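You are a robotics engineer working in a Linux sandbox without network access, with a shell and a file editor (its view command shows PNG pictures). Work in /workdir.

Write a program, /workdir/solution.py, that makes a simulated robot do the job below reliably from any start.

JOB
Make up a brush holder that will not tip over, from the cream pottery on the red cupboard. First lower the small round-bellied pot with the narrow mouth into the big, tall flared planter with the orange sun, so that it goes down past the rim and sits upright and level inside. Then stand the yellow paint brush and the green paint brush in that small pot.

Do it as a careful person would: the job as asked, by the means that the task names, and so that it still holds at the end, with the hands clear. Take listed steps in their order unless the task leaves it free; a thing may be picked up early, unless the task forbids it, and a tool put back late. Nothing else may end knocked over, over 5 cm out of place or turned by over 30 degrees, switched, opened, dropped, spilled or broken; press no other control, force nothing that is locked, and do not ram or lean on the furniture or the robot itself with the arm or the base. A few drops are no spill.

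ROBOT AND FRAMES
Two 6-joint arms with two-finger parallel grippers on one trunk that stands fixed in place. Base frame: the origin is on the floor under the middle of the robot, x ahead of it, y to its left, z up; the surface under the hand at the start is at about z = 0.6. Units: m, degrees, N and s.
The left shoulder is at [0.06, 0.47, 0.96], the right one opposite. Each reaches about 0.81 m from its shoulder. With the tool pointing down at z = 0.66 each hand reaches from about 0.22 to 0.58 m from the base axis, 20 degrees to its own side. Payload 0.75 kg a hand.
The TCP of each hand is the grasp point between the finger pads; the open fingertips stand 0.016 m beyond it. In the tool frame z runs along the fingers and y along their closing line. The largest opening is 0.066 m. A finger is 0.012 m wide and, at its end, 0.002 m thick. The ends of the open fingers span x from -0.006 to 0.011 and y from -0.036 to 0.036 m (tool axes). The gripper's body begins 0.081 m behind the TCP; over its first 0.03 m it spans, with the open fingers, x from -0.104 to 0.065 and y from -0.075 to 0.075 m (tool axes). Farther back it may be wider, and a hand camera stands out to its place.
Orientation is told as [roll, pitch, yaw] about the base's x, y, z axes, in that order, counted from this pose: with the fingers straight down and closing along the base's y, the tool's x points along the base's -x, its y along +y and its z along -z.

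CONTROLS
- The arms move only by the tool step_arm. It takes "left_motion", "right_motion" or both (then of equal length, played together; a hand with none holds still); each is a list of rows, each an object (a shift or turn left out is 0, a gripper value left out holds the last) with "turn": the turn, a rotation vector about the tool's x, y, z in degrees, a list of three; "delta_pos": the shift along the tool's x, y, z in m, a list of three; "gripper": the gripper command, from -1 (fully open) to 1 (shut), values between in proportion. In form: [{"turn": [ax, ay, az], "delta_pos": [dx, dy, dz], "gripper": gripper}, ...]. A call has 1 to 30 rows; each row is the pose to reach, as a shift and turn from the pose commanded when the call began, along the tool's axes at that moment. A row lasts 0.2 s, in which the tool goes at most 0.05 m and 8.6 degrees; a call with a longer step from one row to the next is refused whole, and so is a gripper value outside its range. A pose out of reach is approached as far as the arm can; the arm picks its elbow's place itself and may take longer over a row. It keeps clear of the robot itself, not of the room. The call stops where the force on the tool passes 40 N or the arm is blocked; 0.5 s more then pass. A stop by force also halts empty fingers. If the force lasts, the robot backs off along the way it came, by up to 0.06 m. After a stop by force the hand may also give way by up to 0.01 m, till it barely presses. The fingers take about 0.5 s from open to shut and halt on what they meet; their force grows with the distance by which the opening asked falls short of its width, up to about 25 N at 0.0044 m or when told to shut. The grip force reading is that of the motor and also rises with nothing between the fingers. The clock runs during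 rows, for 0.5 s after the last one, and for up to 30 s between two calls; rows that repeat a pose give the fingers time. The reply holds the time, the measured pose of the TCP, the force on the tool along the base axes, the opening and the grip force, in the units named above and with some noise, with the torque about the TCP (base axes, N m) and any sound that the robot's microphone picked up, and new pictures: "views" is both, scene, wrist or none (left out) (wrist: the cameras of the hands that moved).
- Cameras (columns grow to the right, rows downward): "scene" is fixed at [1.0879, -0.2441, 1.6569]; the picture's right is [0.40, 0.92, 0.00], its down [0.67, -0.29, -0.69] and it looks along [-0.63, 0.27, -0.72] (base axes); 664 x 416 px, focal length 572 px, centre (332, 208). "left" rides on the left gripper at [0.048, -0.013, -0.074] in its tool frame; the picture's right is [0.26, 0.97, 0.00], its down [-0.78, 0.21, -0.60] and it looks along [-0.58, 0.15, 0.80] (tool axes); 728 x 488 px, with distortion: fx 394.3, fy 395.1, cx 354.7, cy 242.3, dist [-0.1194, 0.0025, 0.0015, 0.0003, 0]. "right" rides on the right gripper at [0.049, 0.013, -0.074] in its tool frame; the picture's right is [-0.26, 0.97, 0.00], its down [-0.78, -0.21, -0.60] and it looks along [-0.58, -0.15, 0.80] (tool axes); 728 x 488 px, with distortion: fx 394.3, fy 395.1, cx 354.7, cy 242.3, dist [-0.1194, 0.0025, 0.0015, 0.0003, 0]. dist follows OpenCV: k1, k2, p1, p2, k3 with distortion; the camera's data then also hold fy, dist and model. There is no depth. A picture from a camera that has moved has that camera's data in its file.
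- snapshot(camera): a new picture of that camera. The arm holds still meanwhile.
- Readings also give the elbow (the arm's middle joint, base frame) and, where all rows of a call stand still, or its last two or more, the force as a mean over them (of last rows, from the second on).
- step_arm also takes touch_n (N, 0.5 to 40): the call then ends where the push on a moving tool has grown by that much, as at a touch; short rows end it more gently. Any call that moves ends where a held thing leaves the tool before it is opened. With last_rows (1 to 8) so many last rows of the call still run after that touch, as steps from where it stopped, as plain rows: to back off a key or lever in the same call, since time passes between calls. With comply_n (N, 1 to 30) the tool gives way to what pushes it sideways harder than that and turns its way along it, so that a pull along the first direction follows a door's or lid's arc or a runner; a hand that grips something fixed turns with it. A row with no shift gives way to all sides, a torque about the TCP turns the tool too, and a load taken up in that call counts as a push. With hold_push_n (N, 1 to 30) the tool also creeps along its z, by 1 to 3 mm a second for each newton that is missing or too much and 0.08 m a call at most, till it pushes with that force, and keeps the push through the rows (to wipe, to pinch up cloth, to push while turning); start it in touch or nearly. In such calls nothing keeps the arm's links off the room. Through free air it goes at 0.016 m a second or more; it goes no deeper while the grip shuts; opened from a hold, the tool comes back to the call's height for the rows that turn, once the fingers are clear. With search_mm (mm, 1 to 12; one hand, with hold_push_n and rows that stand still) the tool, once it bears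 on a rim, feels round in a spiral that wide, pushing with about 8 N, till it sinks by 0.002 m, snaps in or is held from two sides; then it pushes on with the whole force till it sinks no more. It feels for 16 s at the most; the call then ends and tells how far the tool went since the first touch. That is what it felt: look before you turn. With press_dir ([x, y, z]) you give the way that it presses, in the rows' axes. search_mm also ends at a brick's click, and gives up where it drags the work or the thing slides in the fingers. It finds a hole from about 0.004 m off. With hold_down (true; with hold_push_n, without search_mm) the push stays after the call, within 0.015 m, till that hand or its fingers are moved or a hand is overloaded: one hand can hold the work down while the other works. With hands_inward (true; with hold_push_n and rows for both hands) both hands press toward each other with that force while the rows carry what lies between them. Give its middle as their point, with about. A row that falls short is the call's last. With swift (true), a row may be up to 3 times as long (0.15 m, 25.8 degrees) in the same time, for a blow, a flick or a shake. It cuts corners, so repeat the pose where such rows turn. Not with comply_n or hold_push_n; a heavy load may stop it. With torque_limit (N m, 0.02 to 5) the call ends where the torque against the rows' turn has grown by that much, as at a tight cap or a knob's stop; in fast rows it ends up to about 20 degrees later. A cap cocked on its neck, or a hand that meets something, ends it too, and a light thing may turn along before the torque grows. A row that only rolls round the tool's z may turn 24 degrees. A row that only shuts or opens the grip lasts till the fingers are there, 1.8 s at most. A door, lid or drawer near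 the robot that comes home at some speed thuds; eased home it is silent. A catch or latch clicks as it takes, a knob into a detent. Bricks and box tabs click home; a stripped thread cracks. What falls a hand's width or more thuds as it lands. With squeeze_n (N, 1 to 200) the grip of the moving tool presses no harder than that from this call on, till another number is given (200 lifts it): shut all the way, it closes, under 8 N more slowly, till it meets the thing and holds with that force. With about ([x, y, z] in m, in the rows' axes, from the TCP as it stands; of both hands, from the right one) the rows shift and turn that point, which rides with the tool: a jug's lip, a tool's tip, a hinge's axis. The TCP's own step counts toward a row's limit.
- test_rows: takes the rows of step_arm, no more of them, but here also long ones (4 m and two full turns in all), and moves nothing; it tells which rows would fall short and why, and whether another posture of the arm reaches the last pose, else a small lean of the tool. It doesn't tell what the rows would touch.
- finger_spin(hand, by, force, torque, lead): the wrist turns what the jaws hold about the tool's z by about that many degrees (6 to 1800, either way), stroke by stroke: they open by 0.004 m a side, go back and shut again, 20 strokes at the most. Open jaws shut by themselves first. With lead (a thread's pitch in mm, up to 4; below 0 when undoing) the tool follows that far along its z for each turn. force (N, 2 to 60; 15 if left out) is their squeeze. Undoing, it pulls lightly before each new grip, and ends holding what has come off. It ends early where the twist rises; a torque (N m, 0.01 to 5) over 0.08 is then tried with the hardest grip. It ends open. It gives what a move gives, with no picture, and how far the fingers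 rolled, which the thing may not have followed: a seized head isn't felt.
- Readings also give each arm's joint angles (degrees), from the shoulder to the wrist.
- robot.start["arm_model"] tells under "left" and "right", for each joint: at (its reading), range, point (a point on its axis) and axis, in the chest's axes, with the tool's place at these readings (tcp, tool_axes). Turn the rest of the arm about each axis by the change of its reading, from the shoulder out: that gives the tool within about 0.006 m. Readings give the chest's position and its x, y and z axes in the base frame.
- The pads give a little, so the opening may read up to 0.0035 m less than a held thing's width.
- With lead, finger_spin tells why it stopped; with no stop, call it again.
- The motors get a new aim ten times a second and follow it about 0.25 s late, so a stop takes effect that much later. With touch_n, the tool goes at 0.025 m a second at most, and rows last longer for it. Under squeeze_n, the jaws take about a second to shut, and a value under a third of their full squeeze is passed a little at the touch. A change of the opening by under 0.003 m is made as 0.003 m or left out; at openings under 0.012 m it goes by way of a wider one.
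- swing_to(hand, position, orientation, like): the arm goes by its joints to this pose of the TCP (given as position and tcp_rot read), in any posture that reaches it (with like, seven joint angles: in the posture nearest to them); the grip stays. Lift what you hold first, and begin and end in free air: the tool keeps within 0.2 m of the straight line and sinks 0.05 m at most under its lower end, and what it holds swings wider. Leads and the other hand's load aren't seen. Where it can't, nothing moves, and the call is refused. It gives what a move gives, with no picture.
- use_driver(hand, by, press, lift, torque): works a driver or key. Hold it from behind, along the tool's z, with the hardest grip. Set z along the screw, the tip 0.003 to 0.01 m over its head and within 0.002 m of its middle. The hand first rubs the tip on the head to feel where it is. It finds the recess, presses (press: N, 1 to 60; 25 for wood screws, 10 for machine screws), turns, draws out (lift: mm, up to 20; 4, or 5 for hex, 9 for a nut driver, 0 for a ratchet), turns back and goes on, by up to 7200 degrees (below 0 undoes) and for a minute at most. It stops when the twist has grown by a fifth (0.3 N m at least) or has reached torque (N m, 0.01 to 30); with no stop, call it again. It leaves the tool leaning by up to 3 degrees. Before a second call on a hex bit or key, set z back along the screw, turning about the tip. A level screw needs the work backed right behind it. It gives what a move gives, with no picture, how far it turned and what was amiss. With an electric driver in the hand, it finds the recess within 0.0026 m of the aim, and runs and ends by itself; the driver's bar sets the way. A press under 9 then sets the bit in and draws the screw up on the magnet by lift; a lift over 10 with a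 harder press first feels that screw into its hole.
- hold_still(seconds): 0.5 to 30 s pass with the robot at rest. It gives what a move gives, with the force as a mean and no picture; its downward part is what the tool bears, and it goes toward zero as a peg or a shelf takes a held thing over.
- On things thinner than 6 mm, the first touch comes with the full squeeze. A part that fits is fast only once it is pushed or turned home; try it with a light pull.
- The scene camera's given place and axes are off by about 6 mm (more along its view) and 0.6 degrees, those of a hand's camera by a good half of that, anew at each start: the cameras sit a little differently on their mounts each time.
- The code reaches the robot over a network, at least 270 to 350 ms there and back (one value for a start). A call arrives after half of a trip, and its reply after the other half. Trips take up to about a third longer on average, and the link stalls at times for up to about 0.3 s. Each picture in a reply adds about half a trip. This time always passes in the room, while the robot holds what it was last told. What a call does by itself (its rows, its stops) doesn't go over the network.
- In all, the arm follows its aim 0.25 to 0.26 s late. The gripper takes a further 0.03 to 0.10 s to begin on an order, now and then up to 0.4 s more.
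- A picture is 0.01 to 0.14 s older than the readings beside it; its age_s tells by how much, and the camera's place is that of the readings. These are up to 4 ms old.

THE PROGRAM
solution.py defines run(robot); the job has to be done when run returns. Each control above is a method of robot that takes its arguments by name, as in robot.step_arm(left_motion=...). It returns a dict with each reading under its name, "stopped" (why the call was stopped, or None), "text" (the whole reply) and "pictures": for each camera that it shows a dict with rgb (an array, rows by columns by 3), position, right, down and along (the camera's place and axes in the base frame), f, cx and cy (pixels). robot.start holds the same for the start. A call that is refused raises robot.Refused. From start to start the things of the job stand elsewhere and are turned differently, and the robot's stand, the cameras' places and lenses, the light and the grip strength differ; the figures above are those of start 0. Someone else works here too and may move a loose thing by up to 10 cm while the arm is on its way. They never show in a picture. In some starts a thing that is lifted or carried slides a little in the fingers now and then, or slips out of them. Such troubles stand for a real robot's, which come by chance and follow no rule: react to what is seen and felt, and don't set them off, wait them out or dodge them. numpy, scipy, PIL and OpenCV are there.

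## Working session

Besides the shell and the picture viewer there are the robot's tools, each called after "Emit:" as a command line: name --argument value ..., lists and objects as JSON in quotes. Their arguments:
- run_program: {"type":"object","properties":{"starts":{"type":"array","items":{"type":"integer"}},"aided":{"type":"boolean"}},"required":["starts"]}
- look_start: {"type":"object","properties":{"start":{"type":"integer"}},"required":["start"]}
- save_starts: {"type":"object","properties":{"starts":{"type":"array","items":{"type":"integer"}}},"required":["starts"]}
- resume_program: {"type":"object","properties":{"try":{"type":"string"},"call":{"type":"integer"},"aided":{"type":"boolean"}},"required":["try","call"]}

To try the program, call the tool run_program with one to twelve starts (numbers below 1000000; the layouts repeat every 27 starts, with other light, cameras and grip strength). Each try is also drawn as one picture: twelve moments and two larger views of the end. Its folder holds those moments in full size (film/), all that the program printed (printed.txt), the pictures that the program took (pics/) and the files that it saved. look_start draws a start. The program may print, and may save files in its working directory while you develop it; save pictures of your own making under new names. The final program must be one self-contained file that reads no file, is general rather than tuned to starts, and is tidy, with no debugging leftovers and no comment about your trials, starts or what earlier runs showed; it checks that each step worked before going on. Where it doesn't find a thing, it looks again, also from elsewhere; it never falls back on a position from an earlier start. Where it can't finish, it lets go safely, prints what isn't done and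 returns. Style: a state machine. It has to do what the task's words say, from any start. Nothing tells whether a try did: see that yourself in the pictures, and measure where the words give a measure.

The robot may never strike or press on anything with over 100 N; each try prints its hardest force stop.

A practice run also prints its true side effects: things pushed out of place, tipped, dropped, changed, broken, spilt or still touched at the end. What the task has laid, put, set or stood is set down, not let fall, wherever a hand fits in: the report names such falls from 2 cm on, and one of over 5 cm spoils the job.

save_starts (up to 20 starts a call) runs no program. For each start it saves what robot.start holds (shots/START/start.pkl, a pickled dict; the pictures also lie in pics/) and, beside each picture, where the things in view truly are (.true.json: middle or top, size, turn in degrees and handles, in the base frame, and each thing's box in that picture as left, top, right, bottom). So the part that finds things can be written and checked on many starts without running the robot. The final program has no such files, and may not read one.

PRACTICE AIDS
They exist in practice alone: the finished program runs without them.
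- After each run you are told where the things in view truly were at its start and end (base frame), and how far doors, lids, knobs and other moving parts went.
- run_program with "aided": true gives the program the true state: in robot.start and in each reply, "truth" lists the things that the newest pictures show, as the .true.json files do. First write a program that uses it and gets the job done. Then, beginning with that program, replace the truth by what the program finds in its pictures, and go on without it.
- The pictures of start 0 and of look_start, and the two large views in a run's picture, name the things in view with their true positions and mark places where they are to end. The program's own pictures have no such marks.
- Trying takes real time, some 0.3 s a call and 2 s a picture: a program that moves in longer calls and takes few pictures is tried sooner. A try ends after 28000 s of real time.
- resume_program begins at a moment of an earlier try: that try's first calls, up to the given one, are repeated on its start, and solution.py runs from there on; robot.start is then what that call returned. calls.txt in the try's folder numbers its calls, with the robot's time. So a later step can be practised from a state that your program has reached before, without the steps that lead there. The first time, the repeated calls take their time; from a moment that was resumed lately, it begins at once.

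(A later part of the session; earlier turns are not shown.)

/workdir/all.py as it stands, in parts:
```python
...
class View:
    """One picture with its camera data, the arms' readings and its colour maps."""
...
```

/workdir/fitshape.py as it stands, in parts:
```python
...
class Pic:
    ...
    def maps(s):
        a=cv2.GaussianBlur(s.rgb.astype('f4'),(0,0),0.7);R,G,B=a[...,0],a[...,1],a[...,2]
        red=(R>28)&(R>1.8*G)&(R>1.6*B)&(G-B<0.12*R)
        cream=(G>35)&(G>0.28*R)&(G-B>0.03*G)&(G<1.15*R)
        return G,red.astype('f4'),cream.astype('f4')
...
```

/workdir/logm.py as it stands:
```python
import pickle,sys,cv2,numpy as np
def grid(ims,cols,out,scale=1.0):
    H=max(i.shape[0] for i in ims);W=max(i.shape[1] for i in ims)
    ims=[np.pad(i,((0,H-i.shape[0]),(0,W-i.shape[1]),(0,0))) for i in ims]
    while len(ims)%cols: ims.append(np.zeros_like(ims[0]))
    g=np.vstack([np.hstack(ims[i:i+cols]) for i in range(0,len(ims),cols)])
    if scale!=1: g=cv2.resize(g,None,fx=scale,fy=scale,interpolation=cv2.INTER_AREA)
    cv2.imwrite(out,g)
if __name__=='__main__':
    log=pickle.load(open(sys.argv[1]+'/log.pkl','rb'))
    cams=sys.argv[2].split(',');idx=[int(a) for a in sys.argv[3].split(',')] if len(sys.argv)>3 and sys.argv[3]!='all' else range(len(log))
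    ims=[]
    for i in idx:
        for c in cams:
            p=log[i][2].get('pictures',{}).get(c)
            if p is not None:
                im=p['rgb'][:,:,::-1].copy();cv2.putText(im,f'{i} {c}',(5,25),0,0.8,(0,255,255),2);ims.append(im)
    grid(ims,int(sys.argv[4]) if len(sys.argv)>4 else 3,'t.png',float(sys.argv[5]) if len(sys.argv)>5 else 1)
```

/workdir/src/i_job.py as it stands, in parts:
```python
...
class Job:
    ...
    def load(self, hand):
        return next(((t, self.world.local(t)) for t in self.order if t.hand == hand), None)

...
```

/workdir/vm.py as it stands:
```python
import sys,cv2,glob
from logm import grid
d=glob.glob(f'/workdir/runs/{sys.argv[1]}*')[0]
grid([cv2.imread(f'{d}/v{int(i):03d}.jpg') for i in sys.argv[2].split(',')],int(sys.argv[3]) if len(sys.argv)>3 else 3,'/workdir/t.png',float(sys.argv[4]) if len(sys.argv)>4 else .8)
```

```bash
cd /workdir && cat src/h_arm.py src/i_job.py src/z_dev.py
```

```text
# ---------------------------------------------------------------- moving an arm

class Setback(Exception):
    """A step did not go as planned."""


class Arm:
    """Moves one arm along joint paths and makes up for the lag that friction leaves in its joints."""

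    def __init__(self, robot, world, hand):
        self.robot, self.world, self.hand = robot, world, hand
        self.command = world.readings[hand].q
        self.way = np.zeros(6)              # the way that each joint last went
        self.learned = np.zeros((2, 6))     # further lag when going up and going down

    @property
    def width(self):
        return self.world.readings[self.hand].width

    @property
    def tool(self):
        return self.world.tool(self.hand)

    def lag(self, q, way):
        """The reading less the command, once the joints have come to rest after going these ways."""
        reach = length((forward(self.hand, q)[1] - SHOULDER[self.hand])[:2])
        rising = np.array([-0.12, -0.3, -0.7, -0.15, 0.55, -0.1]) * DEG + self.learned[0]
        falling = np.array([0.14, 0.2 + 3.2 * reach, 0.1, 0.1, 0.8, 0.25]) * DEG + self.learned[1]
        return np.where(way > 0, rising, np.where(way < 0, falling, 0))

    def send(self, commands, width=None, **options):
        """Plays rows that pass through these joint commands; returns the last reply."""
        for first in range(0, len(commands), 30):
            batch = np.array(commands[first:first + 30])
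            steps = tool_at(self.hand, self.command).inv() @ tool_at(self.hand, batch)
            rows = [{"delta_pos": p.tolist(), "turn": turn.tolist()} for p, turn in zip(steps.p, rotvec(steps.R) / DEG)]
            if width is not None:
                rows[0]["gripper"] = float(np.clip(1 - 2 * width / FULL_OPEN, -1, 1))
            try:
                reply = self.robot.step_arm(**{self.hand + "_motion": rows}, **options)
            except self.robot.Refused as refusal:
                raise Setback(f"a move was refused ({refusal})")
            for hand in HANDS:
                self.world.note_reading(hand, read_arm(hand, reply))
            self.command = batch[-1]
            if reply["stopped"]:
                self.command, self.way = self.world.readings[self.hand].q, np.zeros(6)
                raise Setback(f"the {self.hand} arm stopped: {reply['stopped']}")
        return reply

    def rest(self, width=None, rows=1, **options):
        return self.send([self.command] * rows, width, **options)

    def follow(self, legs, step=0.04, width=None, free=True):
        """Goes through legs of true joint vectors, `step` metres a row, with a short halt after each."""
        start = here = self.world.readings[self.hand].q
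        last, commands, travel = self.command, [], np.zeros(6)
        for leg in legs:
            corners = [last]
            for there in self.world.motor_joints(self.hand, np.array(leg)):
                change = there - here
                way = np.where(np.abs(change) > 0.06 * DEG, np.sign(change), self.way)
                travel = np.where(way == self.way, travel, 0) + np.abs(change)
                corners += [here - self.lag(here, way), there - self.lag(there, way)]
                here, self.way = there, way
            fine = np.vstack([np.linspace(a, b, int(np.abs(b - a).max() / (0.3 * DEG)) + 2)[:-1]
                              for a, b in zip(corners, corners[1:])] + corners[-1:])
            tools = tool_at(self.hand, fine)
            turns = length(rotvec((tools[:-1].inv() @ tools[1:]).R))
            need = np.maximum(length(np.diff(tools.p, axis=0)) / step, turns / min(7 * DEG, 5 * step))
            clock = np.r_[0, np.cumsum(np.maximum(need, np.abs(np.diff(fine, axis=0)).max(1) / (9 * DEG)) + 1e-9)]
            ticks = np.linspace(0, clock[-1], int(clock[-1]) + 2)[1:]
            last = corners[-1]
            commands += list(np.stack([np.interp(ticks, clock, column) for column in fine.T], -1)) + [last]
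        self.send(commands, width)
        if free:
            q = self.world.readings[self.hand].q
            surprise = np.clip(q - here, -2 * DEG, 2 * DEG) * np.where(travel > 0.5 * DEG, 0.8, 0.5)
            self.learned += surprise * np.where([self.way >= 0, self.way <= 0], 1, 0.4)

    def line(self, goal, step=0.015, width=None, free=True):
        """Goes straight to a true tool pose."""
        start = self.tool
        count = int(length(goal.p - start.p) / 0.015 + length(rotvec(goal.R @ start.R.T)) / (5 * DEG)) + 1
        q = inverse(self.hand, start.toward(goal, np.arange(1, count + 1) / count))
        here = self.world.joints(self.hand)
        slack = Space(self.world, self.hand, other_arm=False).slack
        allowed = np.minimum(slack(here), 0) - np.array([10, 2, 10, 15, 7, 5]) * DEG
        if not (slack(q) > allowed).all() or np.abs(np.diff(np.vstack([here, q]), axis=0)).max() > 40 * DEG:
            raise Setback(f"a straight move is out of the {self.hand} arm's reach")
        self.follow([q], step, width, free)

    def trim(self, goal, within=0.002):
        """Closes what is left of the gap to a true tool pose."""
        for _ in range(3):
            if length(goal.p - self.tool.p) + 0.06 * length(rotvec(goal.R @ self.tool.R.T)) < within:
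                return
            self.line(goal)

    def travel(self, goal, width=None, load=None):
        """Goes through free air to a true joint vector."""
        space = Space(self.world, self.hand)
        path = space.path(self.world.joints(self.hand), goal, max(self.width, width or 0), load)
        if path is None:
            raise Setback(f"no free path for the {self.hand} arm")
        self.follow([[q] for q in path], 0.03 if load else 0.04, width)


# ---------------------------------------------------------------- the job as a state machine

class Job:
    """Each state is a method that does one step, checks it and returns the next state."""

    def __init__(self, robot):
        self.robot, self.world = robot, World()
        for hand in HANDS:
            self.world.note_reading(hand, read_arm(hand, robot.start))
        self.arms = {hand: Arm(robot, self.world, hand) for hand in HANDS}
        self.pot, self.planter = self.world.things["pot"], self.world.things["planter"]
        self.order = [self.world.things[name] for name in ("pot", "yellow", "green")]
        self.eye = np.array(robot.start["pictures"]["scene"]["position"])
        self.done, self.parked = set(), set()
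        self.looks = dict.fromkeys(HANDS, 0)
        self.tried = {thing: [] for thing in self.order}
        self.plan = self.goal = None

    def run(self):
        state = self.survey
        for _ in range(200):
            try:
                state = state()
            except Setback as setback:
                print("Setback:", setback)
                return
            if state is None:
                return

    # helpers

    def take_in(self, pictures):
        """Feeds pictures to the estimate; returns the last picture and how well each thing matched in it."""
        for camera in ("scene",) + HANDS:
            if camera in pictures:
                view = View(camera, pictures[camera], self.world.readings)
                matched = observe(self.world, view)
                if camera != "scene" and sum(m[0] for m in matched.values()) > 60:
                    self.looks[camera] += 1
        return view, matched

    def look(self, hand, scene=False):
        pictures = self.arms[hand].rest(views="both" if scene else "wrist")["pictures"]
        return self.take_in({name: p for name, p in pictures.items() if name in ("scene", hand)})

    def load(self, hand):
        return next(((t, self.world.local(t)) for t in self.order if t.hand == hand), None)

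    def park(self, hand):
        if hand not in self.parked:
            for q in choose_park(self.world, hand, self.eye):
                try:
                    self.arms[hand].travel(q)
                    return self.parked.add(hand)
                except Setback:
                    continue
            raise Setback(f"no place to park the {hand} arm")

    def travel(self, hand, q, width=None):
        self.park(HANDS[hand == "left"])
        self.parked.discard(hand)
        self.arms[hand].travel(q, width, self.load(hand))

    def look_at(self, hand, targets, steep=False):
        self.park(HANDS[hand == "left"])
        load = self.load(hand)
        q = choose_view(self.world, hand, targets, self.arms[hand].width if load else FULL_OPEN, load, steep)
        if q is None:
            return None, {}
        self.travel(hand, q, None if load else FULL_OPEN)
        return self.look(hand)

    def outline(self, thing):
        return self.world.where(thing).apply(thing.spheres()[0][::5])

    def grip_pose(self):
        thing = self.plan.thing
        return resting(thing, self.world.where(thing)) @ spun(self.plan.spin) @ self.plan.grip

    # states

    def survey(self):
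        self.take_in(self.robot.start["pictures"])
        for hand in HANDS:
            self.park(hand)
        self.take_in(self.robot.snapshot(camera="scene")["pictures"])
        return self.decide

    def decide(self):
        thing = next((t for t in self.order if t not in self.done), None)
        if thing is None:
            return self.finish
        self.plan = choose_plan(self.world, thing, self.tried[thing])
        if self.plan is None:
            raise Setback("no plan")
        if self.looks[self.plan.hand] < 2:
            self.look_at(self.plan.hand, self.outline(thing))
            return self.decide
        return self.approach

    def approach(self):
        hand, thing = self.plan.hand, self.plan.thing
        arm, planned = self.arms[hand], self.grip_pose()
        self.travel(hand, inverse(hand, hover(thing, planned)), opening(thing))
        self.world.loosen(thing, [0.002, 0.002, 0])
        _, matched = self.look(hand, scene=True)
        if not thing.known or length(self.grip_pose().p - planned.p) > 0.015:
            return self.decide
        arm.trim(hover(thing, self.grip_pose()), 0.004)
        return self.grasp

    def grasp(self):
        hand, thing = self.plan.hand, self.plan.thing
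        arm, target = self.arms[hand], self.grip_pose()
        if is_pottery(thing):
            arm.line(target, 0.012)
            arm.trim(target)
        else:
            arm.line(target.shifted(0.01 * UP))
            arm.trim(target.shifted(0.01 * UP), 0.003)
            arm.line(target.shifted(-0.004 * UP), 0.006, free=False)
        self.look(hand)
        arm.rest(0, rows=2)
        miss = (arm.tool.inv() @ target).p * [1, 0, 1]
        held = (spun(self.plan.spin) @ self.plan.grip).inv().shifted(miss)
        if not is_pottery(thing):
            held = self.plan.grip.inv().shifted(miss)
        self.world.put(thing, held, [0.002, 0.001, 0.002], np.array([8, 3, 4] if is_pottery(thing) else [1, 5, 1]) * DEG,
                       hand, np.zeros(3))
        return self.lift

    def lift(self):
        hand = self.plan.hand
        arm = self.arms[hand]
        arm.line(arm.tool.shifted(0.04 * UP), 0.012)
        self.look(hand, scene=True)
        return self.carry

    def destination(self):
        """The pose for the held thing that is best for the grip as it now is."""
        hand, thing = self.plan.hand, self.plan.thing
        space, grip = Space(self.world, hand), self.world.local(thing).inv()
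        if self.plan.relay is None:
            poses, costs = goal_poses(self.world, thing)
            costs = costs + goal_costs(space, thing, poses, grip[None])[0]
            tools = poses @ grip
        else:
            poses = self.plan.relay[None] @ spun(spins(thing)[0])
            costs = top_costs(space, thing, self.plan.relay[None], grip[None])[0, 0]
        costs = costs + 0.5 * length((inverse(hand, poses @ grip) - self.world.joints(hand)) * REACH)
        costs = np.nan_to_num(costs, nan=np.inf)
        if not np.isfinite(costs.min()):
            raise Setback("no destination")
        self.goal = poses[costs.argmin()]

    def above_goal(self):
        tool = self.goal @ self.world.local(self.plan.thing).inv()
        return goal_hover(self.plan.thing, self.goal, tool) if self.plan.relay is None else tool.shifted(0.03 * UP)

    def carry(self):
        hand, thing = self.plan.hand, self.plan.thing
        self.destination()
        self.travel(hand, inverse(hand, self.above_goal()))
        base = self.planter if is_pottery(thing) else self.pot
        before = self.world.where(base).p
        self.look(hand, scene=True)
        if self.plan.relay is None:
            self.goal = self.goal.shifted(self.world.where(base).p - before)
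        self.arms[hand].trim(self.above_goal(), 0.003)
        return self.lower

    def lower(self):
        hand, thing = self.plan.hand, self.plan.thing
        arm, target = self.arms[hand], self.goal @ self.world.local(thing).inv()
        above = self.above_goal()
        if self.plan.relay is None:
            halfway = above.toward(target, 0.55)
            arm.line(halfway)
            arm.trim(halfway)
            self.look(hand, scene=True)
        if is_pottery(thing) or self.plan.relay is not None:
            arm.line(target.shifted(0.01 * UP), 0.01)
            arm.trim(target.shifted(0.01 * UP))
            arm.line(target.shifted(-0.004 * UP), 0.006, free=False)
        else:
            arm.line(target, 0.01)
        self.look(hand, scene=True)
        return self.release

    def release(self):
        hand, thing = self.plan.hand, self.plan.thing
        arm, pose = self.arms[hand], self.world.where(thing)
        arm.rest(POT_LOOSE if is_pottery(thing) else BRUSH_OPEN, rows=2)
        if self.plan.relay is not None:
            self.world.put_on_top(thing, pose, 0.004)
            arm.line(hover(thing, arm.tool))
        elif is_pottery(thing):
            self.world.put(thing, self.goal, [0.003, 0.003, 0.001], np.array([2, 2, 3]) * DEG)
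            arm.line(backed(arm.tool, 0.03))
            arm.line(arm.tool.shifted(0.04 * UP))
        else:
            self.world.put(thing, pose, [0.004] * 3, [0.1] * 3)
            arm.line(backed(arm.tool, 0.07))
        self.look(hand, scene=True)
        if self.plan.relay is None:
            self.look_at(hand, self.outline(self.pot)[-3:], steep=True)
            self.done.add(thing)
        return self.decide

    def finish(self):
        for hand in HANDS:
            self.park(hand)


def run(robot):
    Job(robot).run()


# ================= dev only
import pickle as _pk, time as _tm, traceback as _tb
np.set_printoptions(suppress=True, linewidth=200, precision=1)
_LOG, _N = [], [0]
_TR = open("trace.txt", "w")
def _t(*a):
    print(*a, file=_TR, flush=True)
class _Rec:
    def __init__(s, r): s.r = r; s.Refused = r.Refused; s.start = r.start; _LOG.append(("start", {}, r.start))
    def __getattr__(s, n):
        def f(**k):
            o = getattr(s.r, n)(**k); _LOG.append((n, k, o)); return o
        return f
def _overlay(world, view, rgb):
    im = (255 * (rgb[:, :, ::-1] / 255.) ** .75).astype('u1').copy()
    things = [t for t in world.things.values() if t.known]
    if view.camera != 'scene': things.append(world.fingers[view.camera])
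    for thing, f, u, ok, scale, J in world.gather(view, things, world.x):
        for p, o in zip(u, ok):
            if o: cv2.circle(im, (int(round(p[0] * 8)), int(round(p[1] * 8))), 8 if len(u) > 2 else 20, (255, 255, 0) if thing.name in ('pot', 'yellow') else (255, 0, 255) if thing.name == 'green' else (0, 255, 0), -1 if len(u) > 2 else 1, cv2.LINE_AA, 3)
    return im
def _pose(w, t):
    if not t.known: return t.name[:3] + "?"
    P = w.where(t); c = P.p if is_pottery(t) else P.p + .09 * P.axis
    s = t.name[:3] + ("*" if t.hand else "") + str(np.round(1e3 * c).astype(int).tolist()).replace(" ", "")
    tilt = np.degrees(np.arccos(np.clip(P.axis[2], -1, 1)))
    return s + ("t%.0f" % tilt if is_pottery(t) and tilt > .5 else "" if is_pottery(t) else "t%.0fy%.0f" % (tilt, np.degrees(np.arctan2(P.axis[1], P.axis[0]))))
_vi = View.__init__
def _vinit(s, camera, picture, readings): _vi(s, camera, picture, readings); s.rgb = picture["rgb"]
View.__init__ = _vinit
_ob = observe
def observe(world, view, *a, **k):
    m = _ob(world, view, *a, **k); n = _N[0]; _N[0] += 1
    im = _overlay(world, view, view.rgb); cv2.putText(im, f"{n} c{len(_LOG) - 1}", (5, 25), 0, .7, (0, 255, 255), 2)
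    cv2.imwrite(f"v{n:03d}.jpg", im)
    _t(f"  v{n} {view.camera[0]}", *[_pose(world, t) for t in world.things.values() if t.name not in ("bowl", "cup")], *[f"{k[:3]}{a}/{b}" for k, (a, b) in m.items() if k not in ("bowl", "cup")])
    return m
_fo = Arm.follow
def _follow(s, legs, *a, **k):
    try: _fo(s, legs, *a, **k)
    finally:
        g = tool_at(s.hand, np.array(legs[-1][-1])); o = _LOG[-1][2]
        _t(f"    c{len(_LOG) - 1} {s.hand[0]} legs{len(legs)} err", 1e3 * (s.tool.p - g.p), "%.1fdeg" % np.degrees(length(rotvec(s.tool.R @ g.R.T))), "q", np.round(np.degrees(s.world.readings[s.hand].q)).astype(int), "F", np.array(o.get(s.hand + "_contact_force", 0)), "w%.1f" % (1e3 * s.width), o.get("stopped") or "")
Arm.follow = _follow
def _wrap(name):
    f = getattr(Job, name)
    def g(s, *a, **k):
        _t(name, "" if s.plan is None else s.plan.thing.name, "t=%.0f" % next((o["clock"] for _, _, o in _LOG[::-1] if "clock" in o), 0), "w", *["%.1f" % (1e3 * x.width) for x in s.arms.values()])
        r = f(s, *a, **k)
        if name == "decide" and s.plan is not None:
            p = s.plan; g = p.grip
            _t("  plan", p.hand, p.thing.name, "g%.0f" % np.degrees(np.arcsin(g.R[1, 2])) if is_pottery(p.thing) else "s%.0f p%.0f%s" % (1e3 * g.apply(np.array([[.003, 0, .013]]))[0, 2], np.degrees(np.arcsin(-g.R[2, 2])), "f" if g.R[2, 0] < 0 else ""), "spin%.0f" % np.degrees(p.spin), "cost%.1f" % p.cost, None if p.relay is None else 1e3 * p.relay.p)
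        return r
    setattr(Job, name, g)
for _n in ("survey decide search approach grasp lift carry lower release inspect recover finish give_up").split():
    if hasattr(Job, _n): _wrap(_n)
_run = run
def run(robot):
    try: _run(_Rec(robot))
    except Exception:
        _t(_tb.format_exc()); print(_tb.format_exc()[-600:])
    finally:
        for _, _, o in _LOG:
            for p in o.get("pictures", {}).values():
                p["rgb"] = cv2.imencode(".png", p["rgb"])[1] if p["rgb"].ndim == 3 else p["rgb"]
        _pk.dump(_LOG, open("log.pkl", "wb"))
```

```bash
cd /workdir && cat runs/006_start9/trace.txt | cut -c1-190; ls runs/006_start9 | head -80 | tr '\n' ' '; cat t_plan.py
```

```text
survey  t=0 w 66.0 66.0
  v0 s pot[376,-317,600] pla[484,-116,600] yel[240,-227,604]t90y47 gre[512,-407,604]t90y-100 pot76/82 pla53/57 yel18/18 gre18/18
  v1 l pot[374,-314,600] pla[482,-111,600] yel[237,-224,604]t90y47 gre[510,-404,604]t90y-101 pot55/64 pla29/104 gre0/7
  v2 r pot[375,-312,600] pla[483,-109,600] yel[239,-222,604]t90y47 gre[510,-401,604]t90y-101 pot111/111 pla49/107 gre18/18
    c1 l legs1 err [ 0.4  2.1 -3.1] 1.4deg q [-28 -32  26  -1  82   3] F [ 8.2 -5.5  7.3] w66.0 
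    c2 r legs1 err [ 2.4 -0.3 -2.3] 0.1deg q [ 15 -30  24   2  84   3] F [ 3.1  2.2 -7.5] w66.0 
  v3 s pot[375,-311,600] pla[483,-109,600] yel[238,-222,604]t90y47 gre[510,-401,604]t90y-101 pot77/82 pla53/58 yel18/18 gre18/18
decide  t=7 w 66.0 66.0
    c4 r legs1 err [-0.7 -1.   2.4] 0.2deg q [10 17 39 49 36 46] F [3.4 0.2 7.3] w66.0 
  v4 r pot[373,-311,600] pla[481,-109,600] yel[236,-223,604]t90y47 gre[507,-400,604]t90y-101 pot151/151 yel16/16 gre11/18
  plan right pot g0 spin120 cost2.9 None
decide pot t=13 w 66.0 66.0
  plan right pot g0 spin130 cost2.9 None
approach pot t=13 w 66.0 66.0
    c6 r legs1 err [ 0.3  0.  -0.4] 0.6deg q [ 20  33  26  30  39 -39] F [-10.   -3.5   5.3] w33.9 
  v5 s pot[374,-311,600] pla[481,-109,600] yel[236,-222,604]t90y47 gre[508,-400,604]t90y-101 pot73/82 pla54/62 yel18/18 gre18/18
  v6 r pot[373,-311,600] pla[481,-109,600] yel[236,-222,604]t90y47 gre[507,-400,604]t90y-101 pot155/188 pla19/118 yel1/1 gre3/14
grasp pot t=19 w 66.0 33.9
    c8 r legs1 err [ 1.3 -1.2 -0.2] 0.4deg q [ 22  42  26  36  32 -45] F [-6.7 -3.1  8.3] w33.9 
    c9 r legs1 err [0.7 1.2 0. ] 0.3deg q [ 22  42  26  37  32 -45] F [-4.6 -2.6  6.2] w33.9 
  v7 r pot[373,-311,600] pla[480,-109,600] yel[236,-222,604]t90y47 gre[507,-400,604]t90y-101 pot125/167 pla19/80 yel1/1 gre4/10
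lift pot t=26 w 66.0 5.1
    c12 r legs1 err [-3.3 -1.3 -3.8] 0.7deg q [ 23  35  28  33  36 -40] F [ 10.1   4.  -16.7] w4.5 
  v8 s pot*[360,-307,632]t6 pla[480,-109,600] yel[236,-222,604]t90y47 gre[507,-399,604]t90y-100 pot41/82 pla53/63 yel18/18 gre18/18
  v9 r pot*[361,-307,633]t5 pla[480,-109,600] yel[236,-222,604]t90y47 gre[507,-399,604]t90y-100 pot102/176 pla10/97 yel2/2 gre2/11
carry pot t=30 w 66.0 4.5
    c14 r legs3 err [-1.1 -2.  -7.7] 1.0deg q [ 39  49 -28  11  55  65] F [-16.4 -14.8   2.2] w4.2 
  v10 s pot*[477,-105,721] pla[479,-109,600] yel[235,-222,604]t90y47 gre[506,-399,604]t90y-101 pot35/94 pla37/49 yel18/18 gre18/18
  v11 r pot*[477,-109,719] pla[480,-108,600] yel[236,-222,604]t90y47 gre[507,-399,604]t90y-101 pot10/178 pla15/23 gre0/9
    c16 r legs1 err [-3.4 -1.2 -7.4] 1.2deg q [ 39  49 -29  10  57  67] F [  1.2   1.1 -12.2] w4.2 
    c17 r legs1 err [-2.4  1.4 -1.2] 0.4deg q [ 39  49 -29  10  57  67] F [11.7 10.  -9.3] w4.2 
    c18 r legs1 err [-0.6  1.2 -0.4] 0.3deg q [ 39  49 -29  10  57  67] F [  0.1   0.4 -11.2] w4.2 
lower pot t=43 w 66.0 4.2
    c19 r legs1 err [1.5 0.3 2.3] 0.6deg q [ 38  55 -28  11  49  65] F [-17.4 -14.7   3.9] w4.2 
    c20 r legs1 err [ 0.1  0.2 -0.1] 0.4deg q [ 38  56 -28  11  49  66] F [-17.4 -15.1   3.1] w4.2 
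  v12 s pot*[480,-107,662] pla[480,-108,600] yel[236,-222,604]t90y47 gre[507,-399,604]t90y-101 pot24/84 pla38/59 yel18/18 gre14/18
  v13 r pot*[479,-107,663] pla[479,-108,600] yel[235,-222,604]t90y47 gre[507,-399,604]t90y-101 pot11/178 pla9/35 gre4/18
    c22 r legs1 err [-0.3  1.2  1.7] 0.2deg q [ 39  61 -30  12  46  64] F [-15.1 -12.2   5.4] w4.2 
    c23 r legs1 err [0.6 0.5 0.2] 0.6deg q [ 38  61 -30  12  45  65] F [-1.3 -0.8  2.9] w4.2 
    c24 r legs1 err [2.1 2.  7.5] 0.5deg q [ 38  63 -31  12  45  64] F [-17.8 -12.8  10. ] w4.2 
  v14 s pot*[482,-105,610]t1 pla[479,-108,600] yel[235,-222,604]t90y47 gre[507,-399,604]t90y-100 pot20/68 pla40/65 yel18/18 gre13/18
  v15 r pot*[483,-104,611]t1 pla[479,-108,600] yel[235,-222,604]t90y47 gre[506,-399,604]t90y-101 pot12/178 pla3/23
release pot t=55 w 66.0 4.2
    c27 r legs1 err [3.1 2.8 8.6] 0.7deg q [ 38  57 -27  12  45  64] F [ 17.8  15.1 -11.2] w18.3 
    c28 r legs1 err [-0.1 -1.3  0.5] 0.2deg q [ 38  52 -26  11  49  65] F [17.7 13.4 -9.4] w18.3 
  v16 s pot[480,-106,607]t1 pla[479,-109,600] yel[235,-223,604]t90y47 gre[506,-400,604]t90y-101 pot44/68 pla45/65 yel18/18 gre16/18
  v17 r pot[480,-105,607]t1 pla[480,-109,600] yel[235,-222,604]t90y47 gre[506,-399,604]t90y-101 pot42/170 pla35/79 gre0/18
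    c30 r legs1 err [ 1.4 -1.   1.8] 0.5deg q [ 40  35   2   7  28 144] F [14.7 12.  -6.6] w66.0 
  v18 r pot[480,-104,607]t1 pla[480,-109,600] yel[235,-222,604]t90y47 gre[506,-399,604]t90y-101 pot48/152 pla94/124 yel0/15 gre18/18
decide pot t=67 w 66.0 66.0
  plan right yellow s141 p25 spin-10 cost1.6 None
approach yellow t=67 w 66.0 66.0
    c33 r legs2 err [ 3.   1.5 -0.9] 0.7deg q [  56   52    2   -4   60 -161] F [2.1 0.8 4.9] w32.1 
  v19 s pot[480,-104,607]t2 pla[480,-109,600] yel[235,-222,604]t90y47 gre[506,-399,604]t90y-101 pot44/69 pla53/65 yel9/18 gre18/18
  v20 r pot[480,-104,607]t2 pla[480,-109,600] yel[235,-223,604]t90y47 gre[507,-399,604]t90y-101 yel18/18
    c35 r legs1 err [ 1.1  0.5 -0.4] 0.2deg q [  56   52    3   -4   61 -161] F [  8.2  10.2 -12.5] w32.1 
grasp yellow t=83 w 66.0 32.1
    c36 r legs1 err [-0.2 -0.7  2.1] 0.2deg q [  56   58    0   -4   57 -161] F [-6.6 -9.6  8.5] w32.1 
    c37 r legs1 err [-0.7 -1.3  2.8] 0.5deg q [  56   60   -2   -4   57 -160] F [-10.4 -16.2  20.8] w31.5 
  v21 r pot[480,-104,607]t2 pla[480,-109,600] yel[235,-223,604]t90y47 gre[507,-399,604]t90y-101 yel18/18
lift yellow t=90 w 66.0 6.9
    c40 r legs1 err [-0.1 -0.6 -1.2] 0.3deg q [  56   54    2   -4   59 -160] F [  7.1   9.2 -14.1] w6.9 
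  v22 s pot[480,-104,607]t2 pla[480,-109,600] yel*[233,-223,643]t90y47 gre[507,-400,604]t90y-101 pot47/68 pla53/65 yel0/18 gre18/18
  v23 r pot[480,-104,607]t2 pla[480,-109,600] yel*[232,-223,645]t93y46 gre[507,-400,604]t90y-101 yel17/18
carry yellow t=93 w 66.0 6.9
    c43 r legs3 err [ 0.9  0.9 -0.4] 0.2deg q [14 41  9 97 72 43] F [ 13.6   5.2 -10.3] w6.9 
  v24 s pot[480,-104,607]t2 pla[480,-109,600] yel*[479,-139,830]t13y-89 gre[507,-399,604]t90y-101 pot48/68 pla53/64 yel18/18 gre18/18
  v25 r pot[479,-104,607]t2 pla[480,-109,600] yel*[479,-140,829]t12y-88 gre[507,-399,604]t90y-101 pot21/135 pla32/140 yel10/18
    c45 r legs1 err [0.4 0.5 0.5] 0.2deg q [14 40  9 96 71 43] F [ 14.    3.7 -11.1] w6.9 
lower yellow t=108 w 66.0 6.9
    c46 r legs1 err [ 0.7 -0.  -0.7] 0.2deg q [ 16  51   5 100  71  36] F [-11.6  -3.8   8.9] w6.9 
  v26 s pot[479,-104,607]t2 pla[480,-109,600] yel*[480,-127,761]t13y-90 gre[507,-399,604]t90y-101 pot47/69 pla52/65 yel17/18 gre18/18
  v27 r pot[479,-105,607]t2 pla[480,-109,600] yel*[480,-128,761]t12y-90 gre[507,-399,604]t90y-101 pot23/156 pla17/140 yel9/18
    c48 r legs1 err [ 0.6  0.6 -0.2] 0.4deg q [ 17  61  -1 103  70  32] F [-11.9  -4.1   8.9] w6.9 
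  v28 s pot[479,-105,607]t2 pla[480,-109,600] yel*[480,-115,705]t12y-92 gre[507,-399,604]t90y-101 pot47/69 pla50/65 yel11/13 gre13/18
  v29 r pot[479,-104,607]t2 pla[480,-109,600] yel*[480,-115,706]t12y-92 gre[507,-399,604]t90y-101 pot9/185 pla38/140 yel8/18
release yellow t=116 w 66.0 6.9
    c51 r legs1 err [ 1.2  0.3 -0.3] 0.6deg q [ 9 57  5 96 75 30] F [ 12.3   3.3 -13.9] w31.8 
  v30 s pot[479,-104,607]t2 pla[480,-109,600] yel[479,-122,706]t16y-93 gre[507,-399,604]t90y-101 pot45/69 pla52/65 yel11/14 gre17/18
  v31 r pot[479,-104,607]t2 pla[480,-109,600] yel? gre[507,-399,604]t90y-101 pot31/104 pla61/140
    c53 r legs1 err [-2.1 -0.8 -2.9] 0.5deg q [ 35  42 -12  20  46 128] F [ 1.5 -1.1 -7.1] w65.7 
  v32 r pot[480,-104,607]t2 pla[480,-109,600] yel[452,-200,604]t90y75 gre[507,-399,604]t90y-101 pot46/154 pla71/120 yel8/8 gre18/18
decide yellow t=127 w 66.0 65.7
  plan right green s141 p25 spin-10 cost1.2 None
approach green t=127 w 66.0 65.7
    c56 r legs2 err [-2.7  2.2 -1.2] 0.9deg q [  -9   54   -1   36   51 -107] F [-0.3  0.3  4.2] w31.8 
  v33 s pot[480,-104,607]t2 pla[480,-109,600] yel[452,-200,604]t90y75 gre[507,-399,604]t90y-101 pot46/69 pla53/65 yel0/1 gre18/18
  v34 r pot[480,-104,607]t2 pla[481,-109,600] yel[452,-200,604]t90y75 gre[508,-398,604]t90y-101 pla9/105 yel0/18 gre18/18
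    c58 r legs1 err [4.  0.6 1.4] 0.5deg q [  -9   53   -2   35   51 -107] F [-3.6  1.5 -8.6] w31.8 
    c59 r legs1 err [0.3 1.2 0.5] 0.2deg q [  -9   53   -2   35   51 -106] F [ 15.1  -1.9 -11.8] w31.8 
grasp green t=140 w 66.0 31.8
    c60 r legs1 err [-0.9 -0.3  0.3] 0.3deg q [  -9   60   -5   36   48 -109] F [-11.9   0.8   9.8] w31.8 
    c61 r legs1 err [ 0.3 -0.1  2.3] 0.1deg q [  -9   62   -7   37   48 -109] F [-17.9   1.1  16.3] w30.9 
  v35 r pot[480,-104,607]t2 pla[481,-109,600] yel[452,-200,604]t90y75 gre[508,-398,604]t90y-101 pla2/109 yel0/18 gre18/18
lift green t=147 w 66.0 6.9
    c64 r legs1 err [-1.   0.5 -1. ] 0.1deg q [  -9   56   -3   36   50 -108] F [ 13.5  -1.9 -12.7] w6.9 
  v36 s pot[480,-104,607]t2 pla[481,-109,600] yel[452,-200,604]t90y75 gre*[507,-398,640]t87y-100 pot45/69 pla52/65 yel0/1 gre18/18
  v37 r pot[480,-104,607]t2 pla[481,-109,600] yel[452,-200,604]t90y75 gre*[507,-398,641]t88y-100 pla0/110 yel0/18 gre11/18
carry green t=150 w 66.0 6.9
    c66 r legs2 err [-1.8 -0.2 -3.3] 0.8deg q [15 38 10 92 67 47] F [2.2 0.5 2.9] w6.9 
  v38 s pot[480,-104,607]t2 pla[481,-109,600] yel[453,-200,604]t90y75 gre*[476,-142,825]t11y-88 pot47/69 pla52/64 yel0/1 gre16/18
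  v39 r pot[480,-104,607]t2 pla[481,-109,600] yel? gre*[476,-142,825]t11y-87 pot16/131 pla28/138 gre8/18
    c68 r legs1 err [ 0.6 -1.   0.5] 0.3deg q [14 38  9 92 68 46] F [  0.1   1.3 -10. ] w6.9 
lower green t=162 w 66.0 6.9
    c69 r legs1 err [ 0.6 -0.5  0.2] 0.2deg q [16 49  6 97 67 39] F [-12.2  -4.8   7.9] w6.9 
  v40 s pot[480,-104,607]t2 pla[481,-109,600] yel? gre*[480,-127,761]t12y-90 pot46/69 pla52/64 gre16/18
  v41 r pot[480,-104,607]t2 pla[481,-109,600] yel[576,133,604]t90y88 gre*[480,-127,761]t13y-90 pot18/152 pla18/140 yel16/18 gre5/18
    c71 r legs1 err [11.2 -1.6 15.6] 1.6deg q [ 17  57   0 100  67  36] F [-11.9  -9.4  21.3] w6.9 
  v42 s pot[480,-104,607]t2 pla[481,-108,600] yel[576,133,604]t90y88 gre*[489,-114,720]t14y-92 pot40/69 pla51/63 gre13/14
  v43 r pot[480,-104,607]t2 pla[481,-108,600] yel[576,133,604]t90y88 gre*[490,-115,722]t15y-93 pot7/171 pla38/140 yel9/16 gre3/18
release green t=170 w 66.0 6.9
    c74 r legs1 err [-1.5  2.  -5.3] 0.7deg q [ 9 53  6 93 71 34] F [ 12.2   3.3 -13.7] w31.8 
  v44 s pot[480,-104,607]t2 pla[482,-109,600] yel[577,133,604]t90y88 gre[483,-108,722]t12y-105 pot41/69 pla52/60 gre11/14
  v45 r pot[480,-104,607]t2 pla[482,-109,600] yel[577,133,604]t90y88 gre? pot26/105 pla70/140 yel4/12
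    c76 r legs1 err [-4.2  0.8 -2.2] 1.0deg q [ 35  43 -12  25  49  91] F [ 1.3 -0.1 -9.4] w65.7 
  v46 r pot[480,-104,607]t2 pla[482,-109,600] yel[577,133,604]t90y88 gre? pot40/158 pla76/122
decide green t=180 w 66.0 65.7
  plan right green s141 p25 spin-10 cost1.2 None
finish green t=180 w 66.0 65.7
    c78 r legs1 err [-1.4 -0.9 -0.1] 0.6deg q [ 29 -31  25   3  84   2] F [9.4 5.7 4.9] w65.7 
calls.txt film film.png log.pkl pics printed.txt solution.py trace.txt v000.jpg v001.jpg v002.jpg v003.jpg v004.jpg v005.jpg v006.jpg v007.jpg v008.jpg v009.jpg v010.jpg v011.jpg v012.jpg v013.jpg v014.jpg v015.jpg v016.jpg v017.jpg v018.jpg v019.jpg v020.jpg v021.jpg v022.jpg v023.jpg v024.jpg v025.jpg v026.jpg v027.jpg v028.jpg v029.jpg v030.jpg v031.jpg v032.jpg v033.jpg v034.jpg v035.jpg v036.jpg v037.jpg v038.jpg v039.jpg v040.jpg v041.jpg v042.jpg v043.jpg v044.jpg v045.jpg v046.jpg from lib import *
def truth_world(s):
    T=truth(s);w=World();d=pickle.load(open(f'shots/{s}/start.pkl','rb'))
    for h in HANDS:w.note_reading(h,read_arm(h,d))
    observe(w,View('scene',d['pictures']['scene'],w.readings))
    for h in HANDS:observe(w,View(h,d['pictures'][h],w.readings))
    if 'back' in T:w.back=T['back']
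    for n,t in w.things.items():
        if n in T:w.put_on_top(t,Pose(T[n],np.eye(3)) if is_pottery(t) else lying(*T[n]),.002)
    w.bare|=length((CELLS-T.get('keys',CELLS[0,0]))[...,:2])>.14
    for h in HANDS:w.x[w.at[h,'joints']]=0
    return w
def desc(w,p):
    if p is None:return 'NONE'
    t=p.thing;g=p.grip
    if is_pottery(t):d='g%d'%round(np.degrees(np.arcsin(g.R[1,2])))
    else:d='s%d p%d r%d'%(1e3*g.apply(np.array([[.003,0,.013]]))[0,2],round(np.degrees(np.arcsin(-g.R[2,2]))),round(np.degrees(p.spin)))+('f' if g.R[2,0]<0 else '')
    return f"{p.hand[0]} {d} {p.cost:.1f}"+('' if p.relay is None else ' ->(%.2f,%.2f)'%tuple(p.relay.p[:2]))
if __name__=='__main__':
  for s in (range(27) if len(sys.argv)<2 else map(int,sys.argv[1].split(','))):
    w=truth_world(s);out=[];t0=time.time()
    for n in('pot','yellow','green'):
        t=w.things[n];o=[]
        for k in range(3):
            p=choose_plan(w,t);o.append(desc(w,p))
            if p is None or p.relay is None:break
            w.put_on_top(t,p.relay,.002)
        goals,c=goal_poses(w,t)
        if p is not None:
            c=goal_costs(Space(w,p.hand,without=t,other_arm=False),t,goals,p.grip[None])[0]+c;o[-1]+=' (%.1f)'%c.min()
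        w.put(t,goals[c.argmin()],[0,0,0],[0,0,0]);out.append(n[0].upper()+': '+' '.join(o))
    print(s,' | '.join(out),'%.0fs'%(time.time()-t0),flush=True)
```

```bash
cd /workdir && python3 vm.py 006 7,9,11,13,15,17 3 0.8
```

```text
(no output)
```

View /workdir/t.png

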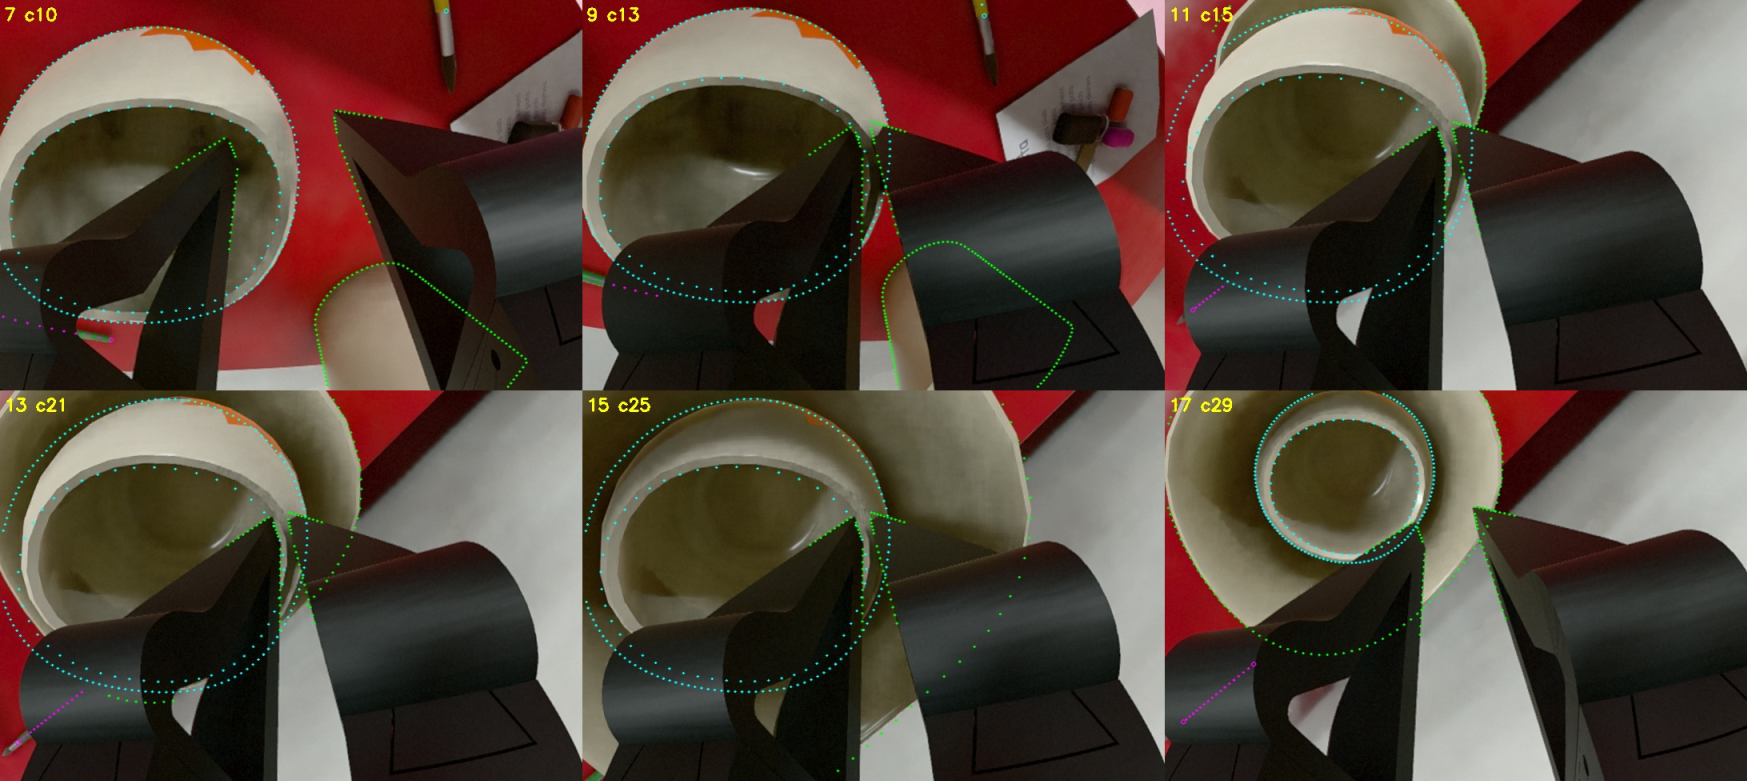

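```bash
cd /workdir && python3 vm.py 006 18,25,29,31,32,43,45,46,44 3 0.8
```

```text
(no output)
```

View /workdir/t.png

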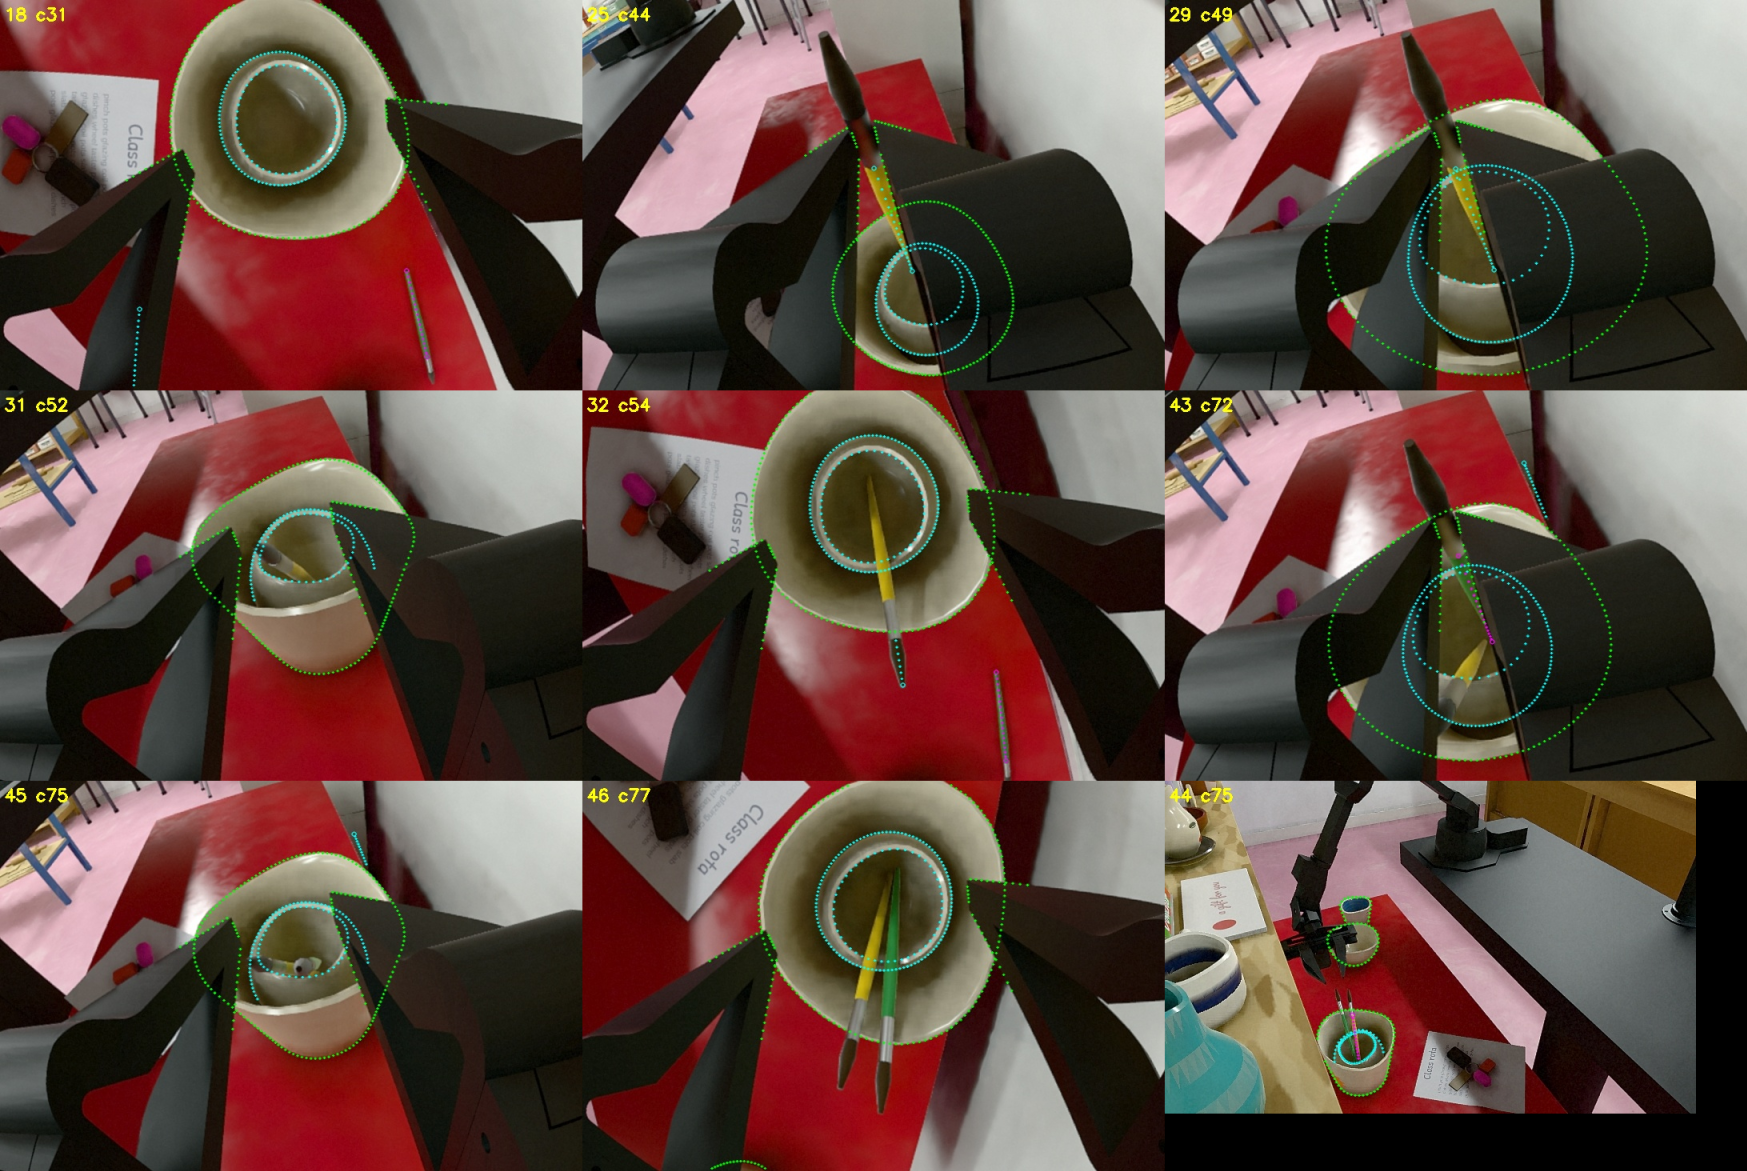

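```bash
cd /workdir
cat > t1.py <<'E'
from lib import *
L=pickle.load(open('runs/006_start9/log.pkl','rb'))
def pic(c,cam):
    p=dict(L[c][2]['pictures'][cam]);p['rgb']=cv2.imdecode(p['rgb'],1);return p
ims=[]
for c,cam,box in((77,'right',(230,0,560,440)),(70,'right',(400,0,728,440)),(75,'scene',(130,220,295,416))):
    p=pic(c,cam);v=View(cam,p,{})
    x0,y0,x1,y1=box
    row=[(255*(p['rgb'][:,:,::-1]/255.)**.75).astype('u1')]+[cv2.cvtColor((255*v.maps[k]).astype('u1'),8) for k in('paint','yellow','green')]
    ims+=[cv2.resize(r[y0:y1,x0:x1],(330,440)) for r in row]
montage(ims,6,'t.png',.85)
print(L[77][2]['text'][:900])
E
python3 t1.py
```

```text
clock: 180.3
left_position: [0.2668, 0.3552, 1.0805]
left_tcp_rot: [-0.3, -14.0, -30.9]
left_contact_force: [0.0, 0.0, 0.2]
left_mean force: [-0.04, -0.24, -0.01]
left_moment: [0.01, 0.03, 0.05]
left_grip_width: 0.066
left_grip_force: 0.1
left_joint angles: [28.2, -32.3, 0.0, 116.8, 1.0, 81.6, -2.9]
left_elbow: [-0.0368, 0.522, 1.2451]
right_position: [0.4737, -0.1073, 0.8022]
right_tcp_rot: [7.1, 21.3, -69.8]
right_contact_force: [3.8, 0.9, -6.9]
right_mean force: [2.48, 0.24, -7.76]
right_moment: [-0.04, 0.42, 0.17]
right_grip_width: 0.0657
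right_grip_force: 0.1
right_joint angles: [34.6, 42.6, 0.0, 78.2, 25.0, 49.2, 90.8]
right_elbow: [0.263, -0.3302, 1.14]
right joints allow a turn about the tool's z of: [80.0, -260.0]
chest position: [-0.0, 0.0001, 0.9599]
chest axes: [[1.0, 0.0, 0.0], [0.0, 1.0, 0.0], [0.0, 0.0, 1.0]]
```

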